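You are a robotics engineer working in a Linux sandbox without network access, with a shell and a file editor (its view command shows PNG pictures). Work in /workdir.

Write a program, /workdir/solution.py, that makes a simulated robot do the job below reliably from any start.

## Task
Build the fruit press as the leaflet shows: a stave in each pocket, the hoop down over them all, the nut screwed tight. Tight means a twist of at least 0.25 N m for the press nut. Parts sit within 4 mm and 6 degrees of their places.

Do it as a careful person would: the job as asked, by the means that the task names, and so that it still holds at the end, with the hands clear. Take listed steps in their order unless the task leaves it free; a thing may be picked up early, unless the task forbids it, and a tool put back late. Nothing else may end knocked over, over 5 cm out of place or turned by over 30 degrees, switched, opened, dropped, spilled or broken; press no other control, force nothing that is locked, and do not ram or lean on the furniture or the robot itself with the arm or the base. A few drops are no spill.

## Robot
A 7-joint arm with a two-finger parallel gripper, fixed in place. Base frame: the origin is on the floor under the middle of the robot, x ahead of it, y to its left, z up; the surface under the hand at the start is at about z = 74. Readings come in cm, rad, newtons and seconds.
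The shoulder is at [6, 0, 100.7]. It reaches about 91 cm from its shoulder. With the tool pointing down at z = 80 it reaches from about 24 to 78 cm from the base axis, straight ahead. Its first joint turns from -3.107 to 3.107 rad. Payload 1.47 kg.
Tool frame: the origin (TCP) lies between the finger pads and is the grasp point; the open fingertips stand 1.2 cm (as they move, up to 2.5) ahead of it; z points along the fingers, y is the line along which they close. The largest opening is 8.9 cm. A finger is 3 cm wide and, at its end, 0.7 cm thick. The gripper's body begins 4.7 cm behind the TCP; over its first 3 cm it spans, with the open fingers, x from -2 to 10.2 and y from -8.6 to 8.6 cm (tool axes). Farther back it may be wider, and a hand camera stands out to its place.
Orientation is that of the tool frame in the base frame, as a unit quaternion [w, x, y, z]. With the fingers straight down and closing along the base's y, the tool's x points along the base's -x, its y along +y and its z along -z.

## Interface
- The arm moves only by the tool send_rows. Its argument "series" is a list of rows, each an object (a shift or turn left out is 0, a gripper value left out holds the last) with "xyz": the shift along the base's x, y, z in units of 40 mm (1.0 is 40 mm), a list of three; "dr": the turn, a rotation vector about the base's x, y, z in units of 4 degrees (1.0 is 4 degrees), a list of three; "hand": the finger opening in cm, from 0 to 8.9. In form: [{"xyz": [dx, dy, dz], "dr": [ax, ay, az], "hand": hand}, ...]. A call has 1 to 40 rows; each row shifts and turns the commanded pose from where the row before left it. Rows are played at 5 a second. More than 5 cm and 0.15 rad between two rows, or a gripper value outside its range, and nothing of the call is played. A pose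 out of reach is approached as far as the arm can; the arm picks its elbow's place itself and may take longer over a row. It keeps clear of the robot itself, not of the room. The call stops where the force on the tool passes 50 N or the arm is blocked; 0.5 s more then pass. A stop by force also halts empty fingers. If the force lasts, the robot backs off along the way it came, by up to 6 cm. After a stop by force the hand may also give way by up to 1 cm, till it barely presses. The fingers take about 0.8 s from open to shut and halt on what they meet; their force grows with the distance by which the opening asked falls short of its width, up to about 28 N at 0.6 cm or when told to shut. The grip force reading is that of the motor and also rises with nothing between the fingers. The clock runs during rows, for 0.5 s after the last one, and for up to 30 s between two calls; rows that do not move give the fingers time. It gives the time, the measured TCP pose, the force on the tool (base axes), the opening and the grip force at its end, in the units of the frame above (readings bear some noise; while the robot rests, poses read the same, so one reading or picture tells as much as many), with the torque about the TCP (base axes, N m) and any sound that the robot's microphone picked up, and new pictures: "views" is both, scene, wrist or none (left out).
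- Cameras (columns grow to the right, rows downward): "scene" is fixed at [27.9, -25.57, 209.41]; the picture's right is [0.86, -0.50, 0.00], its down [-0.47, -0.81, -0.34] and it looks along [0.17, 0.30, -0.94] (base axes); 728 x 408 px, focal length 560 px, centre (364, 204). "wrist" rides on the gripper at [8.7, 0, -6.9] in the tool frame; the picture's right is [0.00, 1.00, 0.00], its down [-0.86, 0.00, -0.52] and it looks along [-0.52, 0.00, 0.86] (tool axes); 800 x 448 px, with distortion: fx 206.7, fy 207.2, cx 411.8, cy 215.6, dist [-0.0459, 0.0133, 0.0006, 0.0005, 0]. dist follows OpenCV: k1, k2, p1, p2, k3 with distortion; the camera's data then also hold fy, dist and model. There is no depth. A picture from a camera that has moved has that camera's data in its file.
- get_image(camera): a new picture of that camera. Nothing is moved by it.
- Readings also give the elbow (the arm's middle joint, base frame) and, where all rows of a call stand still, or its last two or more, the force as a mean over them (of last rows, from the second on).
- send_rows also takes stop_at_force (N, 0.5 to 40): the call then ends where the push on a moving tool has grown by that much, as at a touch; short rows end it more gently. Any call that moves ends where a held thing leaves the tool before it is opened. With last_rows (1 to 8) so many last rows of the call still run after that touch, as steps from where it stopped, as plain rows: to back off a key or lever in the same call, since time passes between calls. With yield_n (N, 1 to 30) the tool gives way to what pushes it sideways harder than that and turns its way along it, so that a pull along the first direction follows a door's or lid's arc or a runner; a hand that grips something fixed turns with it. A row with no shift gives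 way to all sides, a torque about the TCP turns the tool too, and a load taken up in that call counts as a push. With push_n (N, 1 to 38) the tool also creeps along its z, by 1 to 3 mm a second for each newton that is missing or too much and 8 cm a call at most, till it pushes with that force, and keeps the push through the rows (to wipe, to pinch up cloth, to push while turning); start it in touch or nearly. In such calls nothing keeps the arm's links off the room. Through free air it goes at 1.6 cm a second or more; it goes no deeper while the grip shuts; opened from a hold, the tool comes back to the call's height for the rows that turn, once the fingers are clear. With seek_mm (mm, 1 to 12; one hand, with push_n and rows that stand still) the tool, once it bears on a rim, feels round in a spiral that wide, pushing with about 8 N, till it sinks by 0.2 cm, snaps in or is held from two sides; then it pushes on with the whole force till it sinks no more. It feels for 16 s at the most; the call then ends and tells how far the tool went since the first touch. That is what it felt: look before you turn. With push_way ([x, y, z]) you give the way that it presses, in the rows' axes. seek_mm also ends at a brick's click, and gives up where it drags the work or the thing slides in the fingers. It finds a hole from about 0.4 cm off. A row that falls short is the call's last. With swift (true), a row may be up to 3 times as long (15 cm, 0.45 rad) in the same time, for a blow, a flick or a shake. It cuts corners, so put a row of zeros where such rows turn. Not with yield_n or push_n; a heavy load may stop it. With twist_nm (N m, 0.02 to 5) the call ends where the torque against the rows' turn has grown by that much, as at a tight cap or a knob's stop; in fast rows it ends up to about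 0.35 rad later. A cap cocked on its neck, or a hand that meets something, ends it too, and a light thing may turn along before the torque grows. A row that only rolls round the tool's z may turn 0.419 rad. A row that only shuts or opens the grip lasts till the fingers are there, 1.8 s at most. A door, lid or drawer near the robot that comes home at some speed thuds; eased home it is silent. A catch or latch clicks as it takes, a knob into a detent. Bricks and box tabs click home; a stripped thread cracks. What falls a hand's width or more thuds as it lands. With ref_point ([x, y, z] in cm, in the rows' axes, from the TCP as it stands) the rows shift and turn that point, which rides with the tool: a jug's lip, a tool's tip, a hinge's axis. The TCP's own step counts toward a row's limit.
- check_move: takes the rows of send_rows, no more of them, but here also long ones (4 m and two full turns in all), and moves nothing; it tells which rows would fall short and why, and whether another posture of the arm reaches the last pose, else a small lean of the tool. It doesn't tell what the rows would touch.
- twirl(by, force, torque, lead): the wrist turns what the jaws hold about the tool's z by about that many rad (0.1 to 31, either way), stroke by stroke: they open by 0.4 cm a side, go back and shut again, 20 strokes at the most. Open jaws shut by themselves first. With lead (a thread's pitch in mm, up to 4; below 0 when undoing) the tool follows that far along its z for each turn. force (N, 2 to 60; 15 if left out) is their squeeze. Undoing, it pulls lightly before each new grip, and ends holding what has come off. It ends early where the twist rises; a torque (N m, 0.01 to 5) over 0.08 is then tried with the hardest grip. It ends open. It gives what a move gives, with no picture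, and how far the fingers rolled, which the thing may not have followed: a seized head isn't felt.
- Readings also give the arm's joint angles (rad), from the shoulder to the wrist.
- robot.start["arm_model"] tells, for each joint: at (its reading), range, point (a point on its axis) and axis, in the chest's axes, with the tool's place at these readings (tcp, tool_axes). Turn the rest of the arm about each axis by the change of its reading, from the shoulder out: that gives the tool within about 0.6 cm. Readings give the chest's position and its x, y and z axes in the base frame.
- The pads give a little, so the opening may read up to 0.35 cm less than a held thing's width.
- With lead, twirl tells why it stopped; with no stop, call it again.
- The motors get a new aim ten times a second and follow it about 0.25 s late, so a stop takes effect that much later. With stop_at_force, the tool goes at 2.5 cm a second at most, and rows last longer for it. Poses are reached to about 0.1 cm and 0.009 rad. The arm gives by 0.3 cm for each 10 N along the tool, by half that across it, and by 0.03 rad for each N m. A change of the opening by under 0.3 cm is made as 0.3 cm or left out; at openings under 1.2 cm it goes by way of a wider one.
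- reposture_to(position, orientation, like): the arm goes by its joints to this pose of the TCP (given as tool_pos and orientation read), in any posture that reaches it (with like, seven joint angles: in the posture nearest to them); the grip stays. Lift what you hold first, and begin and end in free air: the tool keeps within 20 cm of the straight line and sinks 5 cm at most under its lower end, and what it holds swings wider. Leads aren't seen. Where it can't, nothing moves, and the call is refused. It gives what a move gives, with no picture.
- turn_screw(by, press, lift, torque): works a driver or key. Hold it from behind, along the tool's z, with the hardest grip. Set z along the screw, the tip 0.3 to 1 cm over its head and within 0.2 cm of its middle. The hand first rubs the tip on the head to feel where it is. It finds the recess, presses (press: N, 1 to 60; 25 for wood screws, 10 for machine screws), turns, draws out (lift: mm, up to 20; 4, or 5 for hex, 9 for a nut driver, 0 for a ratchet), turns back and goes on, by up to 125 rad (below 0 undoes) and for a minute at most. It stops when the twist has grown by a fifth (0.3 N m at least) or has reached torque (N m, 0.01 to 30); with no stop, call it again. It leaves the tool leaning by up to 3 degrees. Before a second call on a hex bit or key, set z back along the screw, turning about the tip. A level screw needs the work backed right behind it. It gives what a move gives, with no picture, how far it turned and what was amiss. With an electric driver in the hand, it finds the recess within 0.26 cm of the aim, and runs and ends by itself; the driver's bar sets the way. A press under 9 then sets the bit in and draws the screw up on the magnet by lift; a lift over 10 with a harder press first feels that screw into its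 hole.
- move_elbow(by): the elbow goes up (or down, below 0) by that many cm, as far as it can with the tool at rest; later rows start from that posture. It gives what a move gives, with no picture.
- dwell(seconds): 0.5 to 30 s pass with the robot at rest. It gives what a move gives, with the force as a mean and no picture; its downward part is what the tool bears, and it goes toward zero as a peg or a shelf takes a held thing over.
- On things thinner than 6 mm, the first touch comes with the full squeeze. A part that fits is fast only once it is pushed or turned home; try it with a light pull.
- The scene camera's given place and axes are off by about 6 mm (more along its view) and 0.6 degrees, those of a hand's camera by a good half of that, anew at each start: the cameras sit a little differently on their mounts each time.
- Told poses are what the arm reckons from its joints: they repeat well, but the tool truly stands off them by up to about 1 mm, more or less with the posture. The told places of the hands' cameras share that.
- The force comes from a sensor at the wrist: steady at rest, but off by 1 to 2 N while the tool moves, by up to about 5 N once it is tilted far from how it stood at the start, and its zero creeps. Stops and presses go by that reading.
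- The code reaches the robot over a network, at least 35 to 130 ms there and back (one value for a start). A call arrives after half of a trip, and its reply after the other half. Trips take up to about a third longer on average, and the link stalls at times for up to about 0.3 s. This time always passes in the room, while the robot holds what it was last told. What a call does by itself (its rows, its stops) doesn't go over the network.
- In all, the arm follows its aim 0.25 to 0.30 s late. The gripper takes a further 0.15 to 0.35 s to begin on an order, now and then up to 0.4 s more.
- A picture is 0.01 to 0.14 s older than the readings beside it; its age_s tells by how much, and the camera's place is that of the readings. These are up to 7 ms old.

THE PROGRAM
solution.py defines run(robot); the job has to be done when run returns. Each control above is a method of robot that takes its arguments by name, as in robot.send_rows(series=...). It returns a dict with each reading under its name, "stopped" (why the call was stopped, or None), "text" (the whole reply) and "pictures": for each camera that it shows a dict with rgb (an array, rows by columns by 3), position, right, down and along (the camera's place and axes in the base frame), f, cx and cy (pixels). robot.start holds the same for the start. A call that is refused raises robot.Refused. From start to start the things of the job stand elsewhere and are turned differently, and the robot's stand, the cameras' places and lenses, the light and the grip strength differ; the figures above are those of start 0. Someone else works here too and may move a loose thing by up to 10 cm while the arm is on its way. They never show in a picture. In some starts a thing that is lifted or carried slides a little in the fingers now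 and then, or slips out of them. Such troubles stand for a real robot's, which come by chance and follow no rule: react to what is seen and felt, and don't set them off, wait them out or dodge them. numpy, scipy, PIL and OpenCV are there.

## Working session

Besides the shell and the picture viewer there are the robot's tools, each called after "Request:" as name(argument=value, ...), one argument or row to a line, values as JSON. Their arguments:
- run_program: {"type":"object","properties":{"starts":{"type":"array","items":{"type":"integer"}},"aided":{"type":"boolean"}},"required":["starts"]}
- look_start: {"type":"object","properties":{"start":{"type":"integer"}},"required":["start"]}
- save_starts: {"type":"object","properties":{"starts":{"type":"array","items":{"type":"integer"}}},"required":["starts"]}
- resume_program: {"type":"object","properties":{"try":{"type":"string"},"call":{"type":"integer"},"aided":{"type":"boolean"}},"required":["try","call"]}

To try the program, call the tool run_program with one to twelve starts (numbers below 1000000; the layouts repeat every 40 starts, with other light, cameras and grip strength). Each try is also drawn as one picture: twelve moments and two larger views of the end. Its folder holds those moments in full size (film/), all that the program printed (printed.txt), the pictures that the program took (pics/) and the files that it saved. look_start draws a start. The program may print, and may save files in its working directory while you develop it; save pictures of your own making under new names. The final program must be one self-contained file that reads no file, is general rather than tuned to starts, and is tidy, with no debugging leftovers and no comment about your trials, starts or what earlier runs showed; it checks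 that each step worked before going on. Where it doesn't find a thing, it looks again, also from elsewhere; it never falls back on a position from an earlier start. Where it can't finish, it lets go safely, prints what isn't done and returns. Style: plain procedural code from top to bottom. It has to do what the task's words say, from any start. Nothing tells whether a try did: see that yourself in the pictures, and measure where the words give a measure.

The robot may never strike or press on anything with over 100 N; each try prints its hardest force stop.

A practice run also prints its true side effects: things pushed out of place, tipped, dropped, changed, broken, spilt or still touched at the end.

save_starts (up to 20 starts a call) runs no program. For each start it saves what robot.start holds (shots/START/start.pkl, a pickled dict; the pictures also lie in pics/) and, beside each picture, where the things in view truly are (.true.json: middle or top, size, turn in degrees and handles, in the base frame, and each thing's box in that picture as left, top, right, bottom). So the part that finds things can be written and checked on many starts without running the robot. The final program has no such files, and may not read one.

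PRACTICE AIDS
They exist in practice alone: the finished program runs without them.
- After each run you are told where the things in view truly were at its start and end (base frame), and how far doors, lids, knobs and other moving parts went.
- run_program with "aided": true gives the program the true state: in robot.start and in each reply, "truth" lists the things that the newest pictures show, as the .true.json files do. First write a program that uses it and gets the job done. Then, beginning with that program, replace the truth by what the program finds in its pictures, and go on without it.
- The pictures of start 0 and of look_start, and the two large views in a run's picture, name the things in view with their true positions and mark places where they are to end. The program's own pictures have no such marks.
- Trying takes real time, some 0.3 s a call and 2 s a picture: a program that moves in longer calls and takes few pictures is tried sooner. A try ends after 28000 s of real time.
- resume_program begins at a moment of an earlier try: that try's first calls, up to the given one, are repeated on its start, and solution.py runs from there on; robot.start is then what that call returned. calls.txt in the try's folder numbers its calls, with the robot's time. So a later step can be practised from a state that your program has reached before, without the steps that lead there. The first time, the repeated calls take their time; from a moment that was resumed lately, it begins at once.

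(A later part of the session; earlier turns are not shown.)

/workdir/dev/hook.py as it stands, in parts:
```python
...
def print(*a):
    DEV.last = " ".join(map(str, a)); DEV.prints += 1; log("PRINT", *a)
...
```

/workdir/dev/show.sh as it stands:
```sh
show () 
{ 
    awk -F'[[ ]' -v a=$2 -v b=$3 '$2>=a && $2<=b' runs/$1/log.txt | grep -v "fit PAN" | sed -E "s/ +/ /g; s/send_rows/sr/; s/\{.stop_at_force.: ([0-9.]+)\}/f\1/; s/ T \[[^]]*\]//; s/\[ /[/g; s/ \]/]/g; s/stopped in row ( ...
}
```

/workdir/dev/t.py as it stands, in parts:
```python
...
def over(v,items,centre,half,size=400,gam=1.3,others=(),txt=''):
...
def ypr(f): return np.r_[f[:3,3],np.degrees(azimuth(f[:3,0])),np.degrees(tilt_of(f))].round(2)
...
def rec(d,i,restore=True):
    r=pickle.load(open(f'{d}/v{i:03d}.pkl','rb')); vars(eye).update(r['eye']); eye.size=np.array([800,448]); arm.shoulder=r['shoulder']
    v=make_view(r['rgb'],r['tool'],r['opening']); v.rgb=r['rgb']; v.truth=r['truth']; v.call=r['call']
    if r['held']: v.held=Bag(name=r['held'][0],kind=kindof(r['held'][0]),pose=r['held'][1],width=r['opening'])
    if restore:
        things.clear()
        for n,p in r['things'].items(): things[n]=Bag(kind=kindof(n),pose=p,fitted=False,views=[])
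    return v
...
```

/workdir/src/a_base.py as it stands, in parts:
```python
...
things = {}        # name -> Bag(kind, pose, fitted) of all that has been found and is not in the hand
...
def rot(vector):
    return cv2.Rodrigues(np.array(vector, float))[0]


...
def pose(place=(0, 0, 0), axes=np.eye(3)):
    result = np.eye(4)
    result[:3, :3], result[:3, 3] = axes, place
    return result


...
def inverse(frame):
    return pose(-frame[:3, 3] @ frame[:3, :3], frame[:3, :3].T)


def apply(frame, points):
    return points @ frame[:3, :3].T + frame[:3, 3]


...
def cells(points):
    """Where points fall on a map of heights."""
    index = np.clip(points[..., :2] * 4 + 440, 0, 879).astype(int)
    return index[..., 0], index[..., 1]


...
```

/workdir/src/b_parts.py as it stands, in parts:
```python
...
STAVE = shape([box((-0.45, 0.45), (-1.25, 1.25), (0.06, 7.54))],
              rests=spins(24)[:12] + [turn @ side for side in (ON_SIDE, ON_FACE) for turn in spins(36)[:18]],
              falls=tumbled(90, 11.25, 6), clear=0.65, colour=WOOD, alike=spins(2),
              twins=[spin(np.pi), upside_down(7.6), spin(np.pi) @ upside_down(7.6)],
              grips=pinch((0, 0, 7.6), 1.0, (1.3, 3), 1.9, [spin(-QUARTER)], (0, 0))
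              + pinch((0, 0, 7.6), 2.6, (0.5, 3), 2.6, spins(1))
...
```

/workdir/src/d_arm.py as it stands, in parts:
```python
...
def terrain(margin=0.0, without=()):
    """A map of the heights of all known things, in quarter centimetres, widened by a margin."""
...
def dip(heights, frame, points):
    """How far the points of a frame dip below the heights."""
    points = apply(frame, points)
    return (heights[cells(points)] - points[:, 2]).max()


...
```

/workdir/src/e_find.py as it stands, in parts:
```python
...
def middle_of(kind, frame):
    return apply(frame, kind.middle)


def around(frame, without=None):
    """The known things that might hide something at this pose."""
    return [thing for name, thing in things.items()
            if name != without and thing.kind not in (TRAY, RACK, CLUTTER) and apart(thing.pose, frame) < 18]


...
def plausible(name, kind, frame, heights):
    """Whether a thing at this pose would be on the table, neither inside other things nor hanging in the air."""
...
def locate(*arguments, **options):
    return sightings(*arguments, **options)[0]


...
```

View /tmp/m.png

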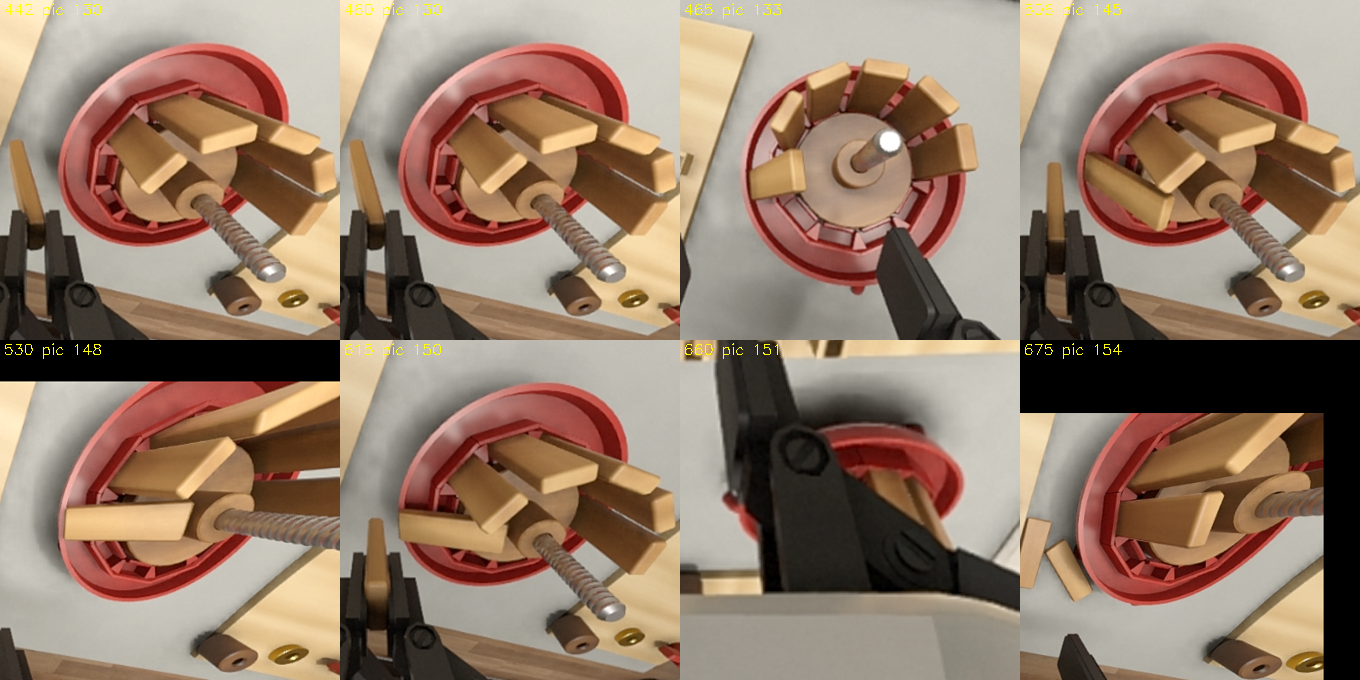

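```bash
cd /workdir; cat > /tmp/a.py <<'E'
exec(open('/workdir/dev/t.py').read())
d='runs/023_start50'
V=[rec(d,132),rec(d,133)]
name='stave 4'; kind=STAVE; seat=things[name].pose; print(ypr(seat))
_r=refine; R=[]
def refine(*a):
    f,m=_r(*a); R.append((m,ypr(a[2]),ypr(f),f)); return f,m
t=time.time(); f,m=locate(name,kind,V,middle_of(kind,seat),4,[seat],fallen=True); print(ypr(f),m,time.time()-t,len(R))
heights = terrain(0.25, without=[name]); ground = cv2.erode(terrain(without=set(things) - {"rack", "tray"}), np.ones((3, 3)))
R.sort(key=lambda r:-r[0])
for r in R[:4]: print(round(r[0],2),r[1],r[2],plausible(name,kind,r[3],heights))
R0=R[:2]; R=[]
for tl in (-0.4,-0.6,-0.8,-1.0):
  for r_ in (1.5,2.2,3):
    for z in (0.3,1): refine(name,kind,seat@pose((-r_,0,z),rot((0,-tl,0))) if seat[:3,0]@(seat-things['pan'].pose)[:3,3]<0 else seat@pose((r_,0,z),rot((0,tl,0))),V,ground)
R.sort(key=lambda r:-r[0])
for r in R[:3]:
    P=apply(r[3],kind.skin[::7]); dp=heights[cells(P)]-P[:,2]
    print(round(r[0],2),r[1],r[2],plausible(name,kind,r[3],heights),np.mean(dp>0.3),dip(terrain(without=[name]),r[3],kind.skin),apply(inverse(things['pan'].pose),r[3][:3,3]))
cv2.imwrite('/tmp/m.png',np.vstack([np.hstack([over(v,[(kind,r[3])],middle_of(kind,seat),7,300,others=around(r[3],name)) for r in R0+R[:2]]) for v in V]))
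E
python3 /tmp/a.py
```

```text
[ 37.67  31.53  77.4  155.71   0.  ]
[ 38.76  31.59  75.32 156.5    5.49] 0.6394925729520972 13.27904987335205 71
0.42 [ 38.9   31.    73.99 150.     0.  ] [ 38.76  31.59  75.32 156.5    5.49] True
0.41 [ 40.3   27.5   74.99 120.     0.  ] [ 39.61  28.26  75.2  121.16   8.99] True
0.37 [ 38.9   31.    74.99 150.     0.  ] [ 38.72  31.57  75.64 154.55   5.41] True
0.29 [ 31.84  36.25  74.35 118.08  22.5 ] [ 31.83  36.28  74.97 125.75  23.03] True
0.72 [ 34.94  32.76  77.7  155.71  34.38] [ 35.25  32.45  77.12 160.1   30.96] True 0.10232558139534884 1.2704225742890003 [-7.792 -0.16   3.121]
0.67 [ 36.31  32.14  77.7  155.71  22.92] [ 35.82  32.2   77.69 160.61  26.23] True 0.027906976744186046 0.6552150299804396 [-7.162 -0.15   3.689]
0.63 [ 36.31  32.14  78.4  155.71  22.92] [ 35.92  32.15  77.92 160.28  25.3 ] True 0.04186046511627907 0.5855248602946261 [-7.052 -0.155  3.919]
```

View /tmp/m.png

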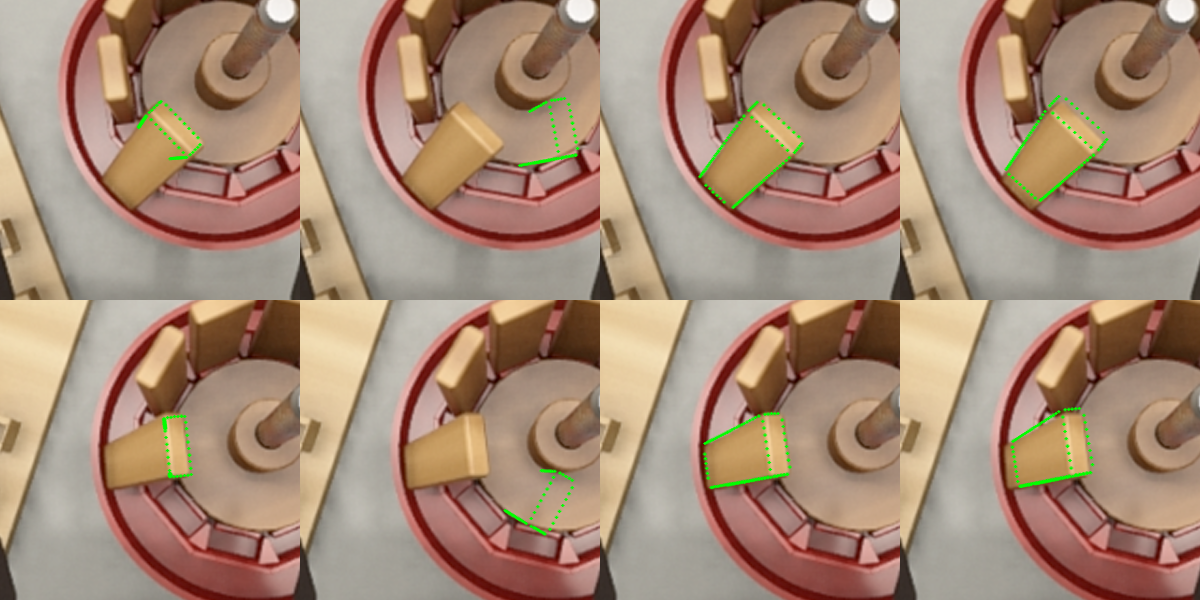

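```bash
cd /workdir; . dev/show.sh; grep -E "PRINT|PLAN|STEP (drag|put_aside|install)" runs/023_start50/log.txt | awk -F'[[ ]' '$2>=698 && $2<=1500' | sed -E 's/ +/ /g; s/\[ /[/g; s/ next.*//' | cut -c1-125 | head -60; show 023_start50 745 776 | grep -v "pic \|STEP"
```

```text
[698 2020s] PLAN stave 3 [32.76 34.37 74.5 89.77 90. ] w 2.6 pitch -75 goal [36.07 42.16 74.5 -90.34 90. ] False
[708 2038s] PRINT stave 3: the arm fell short
[708 2038s] STEP put_aside 
[709 2041s] PRINT stave 3: the arm fell short
[709 2041s] STEP put_aside 
[720 2062s] PLAN stave 3 [37.06 41.38 74.5 10.55 90. ] w 7.6 pitch -82 goal [28.76 55.46 75.5 48.42 90. ] False
[740 2104s] PLAN stave 3 [31.42 55.85 75.5 66.68 90. ] w 2.6 pitch -38 goal [30.24 30.56 73.99 -60. 0. ] False
[745 2115s] PRINT stave 3: the fingers met something on the way to it
[752 2127s] PLAN stave 3 [31.17 56.03 75.5 126.88 90. ] w 2.6 pitch -68 goal [28.82 53.87 74.99 150. 0. ] False
[758 2137s] PRINT stave 3: the fingers met something on the way to it
[771 2162s] PLAN stave 3 [31.19 56.1 75.5 141.03 90. ] w 2.6 pitch -38 goal [30.24 30.56 73.99 -60. 0. ] False
[776 2172s] PRINT stave 3: the fingers met something on the way to it
[783 2184s] PLAN stave 3 [31.11 56.26 75.5 118.82 90. ] w 2.6 pitch -68 goal [28.82 53.87 74.99 150. 0. ] False
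[789 2194s] PRINT stave 3: the fingers met something on the way to it
[800 2214s] PLAN stave 3 [31.19 56.45 75.5 146.64 90. ] w 2.6 pitch -30 goal [26.41 33.24 73.99 -60. 0. ] False
[805 2224s] PRINT stave 3: the fingers met something on the way to it
[813 2238s] PLAN stave 3 [31.08 56.64 75.5 121.99 90. ] w 2.6 pitch -68 goal [28.82 53.87 74.99 150. 0. ] False
[819 2248s] PRINT stave 3: the fingers met something on the way to it
[830 2268s] PLAN stave 3 [31.11 56.74 75.5 140.19 90. ] w 2.6 pitch -38 goal [30.24 30.56 73.99 -60. 0. ] False
[835 2278s] PRINT stave 3: the fingers met something on the way to it
[842 2291s] PLAN stave 3 [30.99 56.87 75.5 92.93 90. ] w 2.6 pitch -68 goal [28.82 53.87 74.99 150. 0. ] False
[848 2301s] PRINT stave 3: the fingers met something on the way to it
[859 2320s] PLAN stave 3 [31.09 57.06 75.5 117.45 90. ] w 2.6 pitch -68 goal [28.82 53.87 74.99 150. 0. ] False
[864 2330s] PRINT stave 3: the fingers met something on the way to it
[872 2343s] PLAN stave 3 [31.04 57.2 75.77 169.73 90.62] w 2.6 pitch -30 goal [26.41 33.24 73.99 -60. 0. ] False
[891 2380s] PLAN stave 3 [24.51 33.01 74.5 7.93 90. ] w 2.6 pitch -53 goal [25.75 30.11 73.99 -30. 0. ] False
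[914 2428s] PLAN stave 3 [25.73 30.01 73.99 -31.79 0. ] w 1.0 pitch 0 goal [37.35 28.35 77.4 11.63 0. ] True
[935 2464s] STEP install stave 8
[935 2464s] PLAN stave 8 [15.89 50.72 75. 42.37 0.05] w 1.0 pitch 0 goal [38.93 25.59 77.4 -132.42 0. ] True
[938 2469s] PRINT stave 8: it is no longer where it was
[945 2482s] PLAN stave 8 [16.61 45.5 74.99 52.15 0.01] w 1.0 pitch 0 goal [38.93 25.59 77.4 -132.42 0. ] True
[967 2534s] STEP install stave 7
[967 2534s] PLAN stave 7 [12.57 47.69 75.01 42.37 0.05] w 1.0 pitch 0 goal [41.86 24.19 77.4 -96.35 0. ] True
[970 2543s] PRINT stave 7: it is no longer where it was
[978 2558s] PLAN stave 7 [14.23 52.46 76.41 52.45 2.16] w 1.0 pitch 0 goal [41.86 24.19 77.4 -96.35 0. ] True
[985 2578s] PRINT stave 7: the fingers missed it
[992 2592s] PLAN stave 7 [14.1 52.81 74.99 65.41 0.02] w 1.0 pitch 0 goal [41.86 24.19 77.4 -96.35 0. ] True
[1059 2718s] PRINT stave 7: it does not go in
[1116 2812s] PRINT stave 7: it does not go in
[1116 2812s] STEP put_aside 
[1126 2837s] PLAN stave 7 [55.05 29.4 73.99 -60.62 0. ] w 1.0 pitch 0 goal [41.86 24.22 77.4 -96.36 0. ] True
[1145 2872s] STEP install stave 6
[1145 2872s] PLAN stave 6 [9.25 44.65 75.01 42.37 0.05] w 1.0 pitch 0 goal [45. 24.87 77.4 -60.3 0. ] True
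[1148 2880s] PRINT stave 6: it is no longer where it was
[1169 2982s] PLAN stave 6 [32.91 31.14 74.5 106.79 90. ] w 7.6 pitch -22 goal [34.62 15.44 74.5 147.29 90. ] False
[1193 3040s] PLAN stave 6 [34.53 15.54 74.5 -57.85 90. ] w 7.6 pitch -38 goal [28.32 32.91 74.5 57.58 90. ] False
[1205 3067s] PRINT stave 6: the arm fell short
[1205 3067s] STEP put_aside 
[1222 3105s] PLAN stave 6 [35.69 42.45 74.81 114.52 80.28] w 2.6 pitch -68 goal [29.8 51.8 74.99 150. 0. ] False
[1230 3132s] PRINT stave 6: the fingers missed it
[1241 3151s] PLAN stave 6 [35.75 42.33 74.9 -44.7 82.15] w 2.6 pitch 68 goal [31.45 47.64 74.99 -120. 0. ] False
[1251 3180s] PRINT stave 6: the fingers missed it
[1259 3196s] PLAN stave 6 [35.76 42.25 75.03 151.75 83.6 ] w 2.6 pitch -68 goal [27.65 51.11 74.99 150. 0. ] False
[1268 3226s] PRINT stave 6: the fingers missed it
[1278 3245s] PLAN stave 6 [35.76 42.25 74.92 -32.72 82.11] w 2.6 pitch 68 goal [31.45 47.64 74.99 -120. 0. ] False
[1286 3270s] PRINT stave 6: the fingers missed it
[1294 3286s] PLAN stave 6 [32.19 48.62 75.6 89.09 92.19] w 2.6 pitch -68 goal [27.65 51.11 74.99 150. 0. ] False
[1299 3306s] PRINT stave 6: the fingers met something on the way to it
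[1307 3320s] PLAN stave 6 [32.28 48.73 75.67 -155.02 90.49] w 2.6 pitch -68 goal [29.8 51.8 74.99 150. 0. ] False
[1312 3342s] PRINT stave 6: the fingers met something on the way to it
[745 2115s] sr 11 f6 [30.57, 47.2, 78.69] F [-1.3, -0.8, 1.7] w 4.2 J [0.6 0.4 0.4 2.3 2.4 0.4 -2.9] STOP8
[745 2115s] PRINT stave 3: the fingers met something on the way to it
[746 2116s] sr 1 [30.56, 47.1, 78.6] F [-0.3, -1.7, 2.0] w 5.17 J [0.6 0.4 0.4 2.3 2.4 0.4 -2.9] 
[747 2119s] sr 9 [30.51, 47.0, 84.51] F [-1.3, -1.6, -1.2] w 5.19 J [0.6 0.2 0.5 2.3 2.2 0.4 -2.6] 
[748 2120s] sr 2 [30.53, 46.99, 85.56] F [-1.3, -1.7, -1.2] w 5.19 J [0.6 0.2 0.5 2.3 2.2 0.3 -2.6] 
[749 2124s] sr 16 [27.59, 48.98, 82.45] F [-1.6, -1.6, -1.0] w 8.89 J [1.8 0.5 -0.4 1.9 2.7 -0.3 -2.] 
[751 2127s] sr 14 [30.76, 51.38, 83.84] F [-1.3, -1.4, -0.6] w 8.89 J [0.9 1. 0.6 1. 2.6 -1.2 -2.8] 
[752 2127s] LOCATE stave 3 4 [31.17 56.03 75.5 126.88 90.] 1.11 0s next [0.0]
[752 2127s] PLAN stave 3 [31.17 56.03 75.5 126.88 90.] w 2.6 pitch -68 goal [28.82 53.87 74.99 150. 0.] False
[753 2129s] move_elbow 0 {'by': 10} [30.75, 51.38, 83.84] F [-1.3, -1.4, -0.8] w 8.89 J [0.9 1. 0.6 1. 2.6 -1.2 -2.8] 
[754 2130s] sr 2 [30.82, 51.36, 85.59] F [-1.1, -1.8, -0.6] w 8.89 J [0.9 1. 0.7 0.9 2.6 -1.2 -2.9] 
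[755 2133s] sr 10 [30.06, 46.09, 84.48] F [-1.3, -1.7, -0.9] w 4.2 J [0.2 0.8 1.2 1.8 2.2 -0.7 -2.8] 
[756 2133s] fit STAVE 1 [31.17 56.03 75.5 126.88 90.] -> [31.2 56.14 75.5 132.03 90.] 0.77
[757 2135s] sr 4 [30.29, 47.75, 80.76] F [-1.2, -1.8, -0.7] w 4.2 J [0.3 0.8 1.1 1.8 2.1 -0.7 -2.8] 
[758 2137s] sr 11 f6 [30.29, 48.37, 79.23] F [-1.5, -2.0, -0.7] w 4.25 J [0.4 0.9 1. 1.8 2.1 -0.7 -2.8] STOP8
[758 2137s] PRINT stave 3: the fingers met something on the way to it
[759 2138s] sr 1 [30.3, 48.37, 79.23] F [-1.2, -1.5, -1.2] w 5.24 J [0.4 0.9 1. 1.8 2.1 -0.7 -2.8] 
[760 2141s] sr 9 [30.36, 48.39, 85.28] F [-1.3, -1.8, -1.0] w 5.24 J [0.3 0.8 1.2 1.7 2.2 -0.8 -2.8] 
[761 2142s] move_elbow 0 {'by': 10} [30.37, 48.38, 85.28] F [-1.5, -1.9, -0.9] w 5.24 J [0.4 0.7 1. 1.7 2.4 -0.7 -3.] 
[762 2143s] sr 2 f10 [30.36, 48.38, 85.27] F [-1.5, -1.7, -0.9] w 5.24 J [0.4 0.7 1. 1.7 2.4 -0.7 -3.] 
[763 2146s] reposture_to 0 [30.34, 48.4, 85.28] F [-1.5, -1.3, -1.1] w 5.24 J [1.7 0.3 -0.6 2.2 0.8 0.4 -1.] 
[764 2148s] sr 2 [30.33, 48.35, 85.67] F [-1.5, -1.5, -1.4] w 5.24 J [1.7 0.3 -0.7 2.2 0.8 0.4 -1.] 
[765 2152s] sr 15 [27.49, 49.22, 82.43] F [-1.4, -1.7, -1.2] w 8.89 J [2.2 0.5 -0.9 2.4 0.4 -0.1 0.3] 
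[767 2154s] move_elbow 0 {'by': 10} [27.49, 49.35, 82.52] F [-1.2, -1.6, -1.1] w 8.89 J [1.9 0.4 -0.8 2.3 -1. 0. 1.4] 
[768 2158s] sr 14 f10 [27.47, 49.28, 88.53] F [-1.4, -1.5, -1.2] w 8.89 J [1.8 0.1 -0.7 2.3 -0.8 0.2 1.2] 
[769 2159s] reposture_to 0 [27.44, 49.32, 88.6] F [-1.7, -1.2, -1.3] w 8.89 J [1.4 0.1 -0.3 2.3 -1. 0.3 1.3] 
[770 2162s] sr 13 [30.61, 51.72, 83.8] F [-1.1, -1.5, -0.9] w 8.89 J [1. 0.4 0.1 1.9 -0. 0.7 0.] 
[771 2162s] LOCATE stave 3 4 [31.19 56.1 75.5 141.03 90.] 1.16 0s next [0.0]
[771 2162s] PLAN stave 3 [31.19 56.1 75.5 141.03 90.] w 2.6 pitch -38 goal [30.24 30.56 73.99 -60. 0.] False
[772 2164s] sr 2 [30.65, 51.75, 85.63] F [-1.4, -1.3, -1.0] w 8.89 J [1. 0.4 0.1 1.9 -0. 0.8 0.] 
[773 2168s] sr 15 [29.79, 42.73, 81.95] F [-1.4, -1.4, -1.1] w 4.2 J [0.3 0.2 0.7 2.4 2.3 0.4 -2.8] 
[774 2168s] fit STAVE 1 [31.19 56.1 75.5 141.03 90.] -> [31.15 56.1 75.5 -161.46 90.] 0.74
[775 2170s] sr 4 [30.1, 45.88, 79.54] F [-1.8, -1.8, -1.0] w 4.2 J [0.4 0.4 0.6 2.3 2.4 0.4 -3.] 
[776 2172s] sr 11 f6 [30.15, 47.18, 78.7] F [-2.1, -2.3, 0.2] w 4.25 J [0.7 0.4 0.4 2.3 2.4 0.4 -2.9] STOP7
[776 2172s] PRINT stave 3: the fingers met something on the way to it
```

```bash
cd /workdir; wc -l src/*.py; cat src/a_base.py src/b_parts.py
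```

```text
  169 src/a_base.py
  149 src/b_parts.py
  194 src/c_vision.py
  224 src/d_arm.py
  241 src/e_find.py
  504 src/f_handle.py
  124 src/z_run.py
 1605 total
"""Build the fruit press: strainer, plate, ten staves, hoop, spacer, washer, wing nut.

Lengths are in cm. A pose is a 4 x 4 matrix in the base frame. Every part is described
by a few rings and boxes, which serve to find its edges in the wrist camera's pictures
and to keep the hand clear of it.
"""
from contextlib import suppress
from functools import lru_cache
from itertools import islice, product
from types import SimpleNamespace as Bag

import cv2
import numpy as np
from scipy.spatial.transform import Rotation

TABLE = 74.0
BOARD = 75.0
UP = np.array([0.0, 0.0, 1.0])

arm = Bag()        # the robot, its last reading, its commanded pose and what it holds
eye = Bag()        # the wrist camera's lens and its place on the hand
things = {}        # name -> Bag(kind, pose, fitted) of all that has been found and is not in the hand


class Trouble(Exception):
    """A step did not work."""


class Missing(Exception):
    """A thing was looked for everywhere and not found."""


# ---------------------------------------------------------------- geometry

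def rot(vector):
    return cv2.Rodrigues(np.array(vector, float))[0]


def turn_of(matrix):
    return Rotation.from_matrix(matrix[:3, :3]).as_rotvec()


def pose(place=(0, 0, 0), axes=np.eye(3)):
    result = np.eye(4)
    result[:3, :3], result[:3, 3] = axes, place
    return result


def spin(angle):
    return pose(axes=rot(UP * angle))


def inverse(frame):
    return pose(-frame[:3, 3] @ frame[:3, :3], frame[:3, :3].T)


def apply(frame, points):
    return points @ frame[:3, :3].T + frame[:3, 3]


def shifted(frame, shift):
    return pose(frame[:3, 3] + shift, frame[:3, :3])


def heading(angle):
    return np.array([np.cos(angle), np.sin(angle), 0.0])


def azimuth(vector):
    return np.arctan2(vector[1], vector[0])


def wrap(angle):
    return (angle + np.pi) % (2 * np.pi) - np.pi


def apart(one, other):
    return np.linalg.norm(one[:3, 3] - other[:3, 3])


def tilt_of(frame):
    return np.arccos(np.clip(frame[2, 2], -1, 1))


def levelled(frame, height):
    """The pose stood upright at a height."""
    return pose((*frame[:2, 3], height), rot(UP * azimuth(frame[:3, 0])))


def cells(points):
    """Where points fall on a map of heights."""
    index = np.clip(points[..., :2] * 4 + 440, 0, 879).astype(int)
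    return index[..., 0], index[..., 1]


def ring(inner, outer, low, high):
    return Bag(round=True, inner=inner, outer=outer, low=low, high=high)


def box(x, y, z):
    return Bag(round=False, low=np.array([x[0], y[0], z[0]], float), high=np.array([x[1], y[1], z[1]], float))


def line(start, end, step=0.3):
    """Points along a straight edge, each followed by the edge's direction."""
    start, end = np.array(start, float), np.array(end, float)
    length = np.linalg.norm(end - start)
    count = max(5, round(length / step))
    share = (np.arange(count)[:, None] + 1) / (count + 1)
    return np.c_[start + share * (end - start), np.tile((end - start) / length, (count, 1))]


def circle(radius, z, step=0.3):
    angle = np.linspace(0, 2 * np.pi, max(12, round(2 * np.pi * radius / step)), endpoint=False)
    cos, sin, zero = np.cos(angle), np.sin(angle), 0 * angle
    return np.c_[radius * cos, radius * sin, zero + z, -sin, cos, zero]


def carried(frame, edges):
    return np.c_[apply(frame, edges[:, :3]), edges[:, 3:] @ frame[:3, :3].T]


def edges_of(solids):
    edges = []
    for solid in solids:
        if solid.round:
            edges += [circle(r, z) for r in (solid.inner, solid.outer) if r for z in (solid.low, solid.high)]
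            continue
        for corner in np.ndindex(2, 2, 2):
            start = np.where(corner, solid.high, solid.low)
            edges += [line(start, np.where(np.arange(3) == axis, solid.high, start))
                      for axis in range(3) if not corner[axis]]
    return np.vstack(edges)


def skin_of(solids, step):
    """Points all over the solids' surfaces."""
    clouds = []
    for solid in solids:
        low, high = solid.low, solid.high
        if solid.round:
            low, high = (solid.inner, 0, low), (solid.outer, 2 * np.pi * solid.outer, high)
        scales = [np.linspace(a, b, int((b - a) / step) + 2) for a, b in zip(low, high)]
        grid = np.stack(np.meshgrid(*scales), -1).reshape(-1, 3)
        u, v, w = grid[((grid == low) | (grid == high)).any(1)].T
        clouds.append(np.c_[u * np.cos(v / solid.outer), u * np.sin(v / solid.outer), w] if solid.round else np.c_[u, v, w])
    return np.vstack(clouds)


def blocked(solids, points, viewer):
    """Which of the points the solids hide from the viewer (all in the solids' frame)."""
    way = viewer - points
    way[np.abs(way) < 1e-9] = 1e-9
    hit = np.zeros(len(points), bool)
    for solid in solids:
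        axes = slice(2, 3) if solid.round else slice(0, 3)
        one = (solid.low + 0.02 - points[:, axes]) / way[:, axes]
        other = (solid.high - 0.02 - points[:, axes]) / way[:, axes]
        first = np.maximum(np.minimum(one, other).max(1), 0)
        last = np.minimum(np.maximum(one, other).min(1), 1)
        crosses = first < last
        if solid.round:
            flat, flat_way = points[:, :2], way[:, :2]
            nearest = np.clip(-(flat * flat_way).sum(1) / (flat_way ** 2).sum(1), first, last)
            radius = [np.hypot(*(flat + t[:, None] * flat_way).T) for t in (nearest, first, last)]
            crosses &= (radius[0] < solid.outer - 0.02) & (np.maximum(radius[1], radius[2]) > solid.inner + 0.02)
        hit |= crosses
    return hit

# ---------------------------------------------------------------- the parts and the hand
# A part's frame stands in the middle of its underside.

def shape(solids, edges=None, **more):
    skin = skin_of(solids, 0.2)
    middle = (skin.min(0) + skin.max(0)) / 2
    return Bag(solids=solids, skin=skin, middle=middle, edges=edges_of(solids) if edges is None else edges, **more)


def rectangle(x, y, z, step):
    corners = [(x[0], y[0], z), (x[1], y[0], z), (x[1], y[1], z), (x[0], y[1], z)]
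    return np.vstack([line(corners[k - 1], corners[k], step) for k in range(4)])


def pan_edges():
    """The rim, the spindle's tip, and each pocket's outer wall and dividing wedges."""
    pocket = np.vstack([line((5.87, -1.3, 5.18), (5.87, 1.3, 5.18))]
                       + [line((4.8, side, 5.0), (5.7, side, 5.0))[::2] for side in (1.335, -1.335)])
    return np.vstack([circle(8.71, 4.56), circle(8.28, 4.62), circle(0.4, 14.58)]
                     + [carried(spin(k * np.pi / 5), pocket) for k in range(10)])


def fingertip(opening):
    """How far the fingertips stand ahead of the TCP."""
    return np.sqrt(5.5 ** 2 - (opening / 2 - 0.894) ** 2) - 3.0


def hand_solids(opening):
    """Fingers, knuckles and palm in the tool frame."""
    tip, half = fingertip(opening), opening / 2
    solids = []
    for side in (1, -1):
        for inner, outer, back, front in ((0, 0.7, 1.7, 0), (0, 1.3, 4, 1.7), (0, 2.1, 6.5, 4), (-0.3, 4.2, 9, 5.8)):
            solids.append(box((-1.5, 1.5), sorted((side * (half + inner), side * (half + outer))), (tip - back, tip - front)))
    return solids + [box((-2, 2), (-5, 5), (-9, -4.7))]


def pinch(site, width, patch, depth, turns, seating=(), least=0.4, centring=0.4):
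    """The ways to pinch a part at one site, each with the tool's pose in the part's frame.

    site: a point at the top of the gripped faces, which lie across the part's y; patch: their
    half width and height; depth: how far below the site the fingertips may go; turns: the turns
    of the part that bring like faces there. The tool may be pitched about the closing line;
    seating is the range of pitches, in degrees, with which the part can be put in its place;
    least is the shortest stretch of the faces that the pads must cover.
    """
    spots = np.stack(np.meshgrid(np.linspace(-patch[0], patch[0], 7), 0, np.linspace(0, patch[1], 25)), -1).reshape(-1, 3)
    brim = np.linspace((-4, 0, 0.1), (4, 0, 0.1), 81)
    tip, grips = fingertip(width), []
    for degrees in np.arange(-90, 91, 7.5):
        pitch = np.radians(degrees)
        for across in np.arange(-2, 2.1, 0.25):
            for spare in (0, 0.35) if seating else (0, 0.35, 0.7, 1.05):
                tool = pose((across, 0, depth - spare - 1.5 * abs(np.sin(pitch))), rot((0, pitch, 0))) @ pose((0, 0, -tip))
                x, _, z = apply(inverse(tool), spots).T
                on_pad = (abs(x) < 1.35) & (z < tip - 0.08) & (z > tip - 2.8)
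                contact = np.ptp(z[on_pad]) + (patch[0] == 0) * np.ptp(x[on_pad]) if on_pad.any() else 0
                if contact < least or z.min() < -3:
                    continue
                x, _, z = apply(inverse(tool), brim).T
                beside = brim[(abs(x) < 1.5) & (z < tip), 0]
                lopsided = abs(beside.mean()) if len(beside) and abs(degrees) < 65 else 0.5
                cost = 0.5 / contact + centring * lopsided + 0.4 * spare + pitch ** 2
                seats = bool(seating) and seating[0] <= degrees <= seating[1]
                grips += [Bag(tool=turn @ pose(site, rot((0, np.pi, 0))) @ tool, width=width, cost=cost, pitch=pitch, seats=seats)
                          for turn in turns]
    return grips


def spins(count):
    return [spin(2 * np.pi * k / count) for k in range(count)]


def upside_down(height):
    return pose((0, 0, height), rot((np.pi, 0, 0)))


def tipped(degrees, directions):
    return [pose(axes=rot(heading(2 * np.pi * k / directions) * np.radians(degrees))) for k in range(directions)]


def tumbled(most, step, turns):
    """Attitudes tipped by up to `most` degrees, `step` degrees apart, each with a number of turns within a half turn."""
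    return [spin(angle) @ pose(axes=rot((0, tip, 0))) @ turn
            for tip in np.radians(np.arange(0, most + 1, step))
            for angle in np.linspace(0, 2 * np.pi, max(1, round(360 * np.sin(tip) / step)), endpoint=False)
            for turn in spins(2 * turns)[:turns]]


SOCKETS = [(x, y) for y in (-6.4, 0, 6.4) for x in (-4.5, 0, 4.5)] + [(9, 0)]
SPINDLE_TOP, PAN_RADIUS, PAN_UNDERSIDE = 14.55, 9.0, 2.8
QUARTER = np.pi / 2
ON_SIDE = pose(axes=rot((QUARTER, 0, 0)))
ON_FACE = pose(axes=rot((0, QUARTER, 0)))
BODY = [box((-2, 10.4), (-4.5, 4.5), (-12, -4.7)), box((-4.5, 4.5), (-5, 5), (-28, -7.7))]

# Colours: log(red / green), log(green / blue), and how far a pixel may be from these.
WOOD, GREY, RED, BRASS = (0.27, 0.34, 0.22), (0.01, 0.04, 0.2), (0.9, 0.2, 0.55), (0.2, 0.6, 0.5)

# rests: the attitudes in which a thing is first looked for; falls: those that it may have after a fall;
# clear: how well its edges usually show;
# alike: the turns that leave a part's seat the same; twins: further frames in which it may be gripped.
PAN = shape([ring(0, 8.2, 2.8, 3.4), ring(8.2, 8.8, 2.8, 4.55), ring(4.35, 4.55, 4.4, 5.05), ring(5.95, 6.15, 4.4, 5.05),
             ring(0, 0.57, 3.4, 14.4), box((-0.55, 0.55), (-10.4, -8.2), (1.5, 2.9))], pan_edges(), rests=spins(40)[:4], clear=0.8,
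            twins=[], grips=pinch((0, 0, 14.4), 1.1, (0, 4), 3.5, spins(24), least=1.0))
TRAY = shape([box((-16.45, 16.45), (-11.93, 11.93), (0.9, 1))], rectangle((-16.45, 16.45), (-11.93, 11.93), 1, 1.0),
             rests=spins(120)[:60], clear=0.62)
RACK = shape([box((-7.4, 19.4), (-9.45, 9.45), (0.9, 1))] + [box((x - 1.05, x + 1.05), (y - 1.6, y + 1.6), (1, 2.5)) for x, y in SOCKETS],
             np.vstack([rectangle((-7.4, 19.4), (-9.45, 9.45), 1, 1.0)]
                       + [line((x + side, y - 1.3, 8.53), (x + side, y + 1.3, 8.53)) for x, y in SOCKETS for side in (-0.45, 0.45)]),
             rests=spins(120), clear=0.7)
STRAINER = shape([ring(0.6, 4.1, 0.05, 0.22), ring(0.6, 1.17, 0.22, 1.4)], rests=spins(1) + tipped(12, 6), falls=tumbled(72, 12, 1),
                 clear=0.7, colour=GREY, alike=spins(24), twins=[], grips=pinch((0, 0, 1.4), 2.35, (0, 1.15), 1.0, spins(24), (-15, 60)))
PLATE = shape([ring(0.6, 4.18, 0.1, 1.37), ring(0.6, 1.48, 1.37, 4.18)], rests=spins(1) + tipped(12, 6), falls=tumbled(108, 12, 1),
              clear=0.8, colour=WOOD, alike=spins(24), twins=[], grips=pinch((0, 0, 4.18), 3.0, (0, 2.8), 2.2, spins(24), (-15, 60)))
SPACER = shape([ring(0.8, 2.09, 0.1, 3.1)], rests=spins(1) + tipped(25, 8) + tipped(90, 24)[:12], falls=tumbled(90, 15, 1),
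               clear=0.8, colour=WOOD, alike=spins(24), twins=[upside_down(3.2)],
               grips=pinch((0, 0, 3.2), 4.2, (0, 3.2), 2.3, spins(24), (-23, 60)))
WASHER = shape([ring(0.75, 1.69, 0.04, 0.78)], rests=spins(1) + tipped(20, 8) + tipped(38, 12), falls=tumbled(90, 15, 1),
               clear=0.8, colour=BRASS, alike=spins(24), twins=[upside_down(0.8)],
               grips=pinch((0, 0, 0.8), 3.35, (0, 0.8), 0.68, spins(24), (-23, 60)))
NUT = shape([ring(0.6, 1.48, 0.05, 2.36), box((1.4, 4.15), (-0.52, 0.52), (0.92, 2.3)), box((-4.15, -1.4), (-0.52, 0.52), (0.92, 2.3))],
            rests=[tip @ turn for tip in spins(1) + tipped(25, 6) for turn in spins(24)[:12]]
            + [turn @ pose(axes=rot((0, roll, 0))) @ ON_SIDE for roll in (-0.23, 0.23) for turn in spins(24)],
            falls=tumbled(180, 18, 10), clear=0.7, colour=RED, alike=spins(2), twins=[],
            grips=pinch((0, 0, 2.4), 3.0, (0, 2.4), 1.8, spins(2), (0, 0))
            + pinch((0, 0, 2.3), 8.3, (0.4, 1.4), 2.0, spins(4)[1::2], least=0.7)
            + pinch((0, 0, 2.3), 8.3, (1.2, 1.4), 2.3, [spin(a) for a in (1.35, 1.79, -1.35, -1.79)], least=2.2)
            + pinch((0, 0, 1.5), 2.4, (0.9, 2.4), 2.4, [turn @ pose((0, 0, 1.2)) @ ON_SIDE @ swap for turn in spins(2) for swap in spins(2)]))
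HOOP = shape([ring(6.13, 6.37, 0, 1.76), ring(4.75, 6.37, 1.6, 1.82),
              box((6.3, 8.4), (-1.1, 1.1), (0.4, 1.6)), box((-8.4, -6.3), (-1.1, 1.1), (0.4, 1.6))],
             rests=spins(24)[:12], falls=tumbled(60, 10, 6), clear=0.7, colour=GREY, alike=spins(2), twins=[],
             grips=pinch((0, 5.45, 1.8), 1.75, (0, 1.8), 1.4,
                         [spin(np.radians(a + b)) for a in (-54, -18, 18, 54) for b in (0, 180)], (-23, 60), centring=2.5))
STAVE = shape([box((-0.45, 0.45), (-1.25, 1.25), (0.06, 7.54))],
              rests=spins(24)[:12] + [turn @ side for side in (ON_SIDE, ON_FACE) for turn in spins(36)[:18]],
              falls=tumbled(90, 11.25, 6), clear=0.65, colour=WOOD, alike=spins(2),
              twins=[spin(np.pi), upside_down(7.6), spin(np.pi) @ upside_down(7.6)],
              grips=pinch((0, 0, 7.6), 1.0, (1.3, 3), 1.9, [spin(-QUARTER)], (0, 0))
              + pinch((0, 0, 7.6), 2.6, (0.5, 3), 2.6, spins(1))
              + pinch((0, 0, 1.3), 7.6, (0.5, 2.6), 2.2, [pose((0, 0, 3.8)) @ ON_SIDE]))
# Other things stand on the table beyond the rack; the hand keeps above them.
CLUTTER = shape([box((-14, 26), (11, 45), (11.9, 12))])
# Of a stave in the hand, the camera sees only one narrow side, with rounded corners.
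HELD_STAVE = shape(STAVE.solids, np.vstack([line((-0.35, 1.3, z), (0.35, 1.3, z), 0.1) for z in (0.2, 7.6)]
                                           + [line((x, 1.3, 0.3), (x, 1.3, 5), 0.5) for x in (-0.465, 0.465)]), clear=0.7)
STAVES = [f"stave {number}" for number in range(10)]
PARTS = {"hoop": HOOP, "plate": PLATE, "strainer": STRAINER, "nut": NUT, "spacer": SPACER, "washer": WASHER}
```

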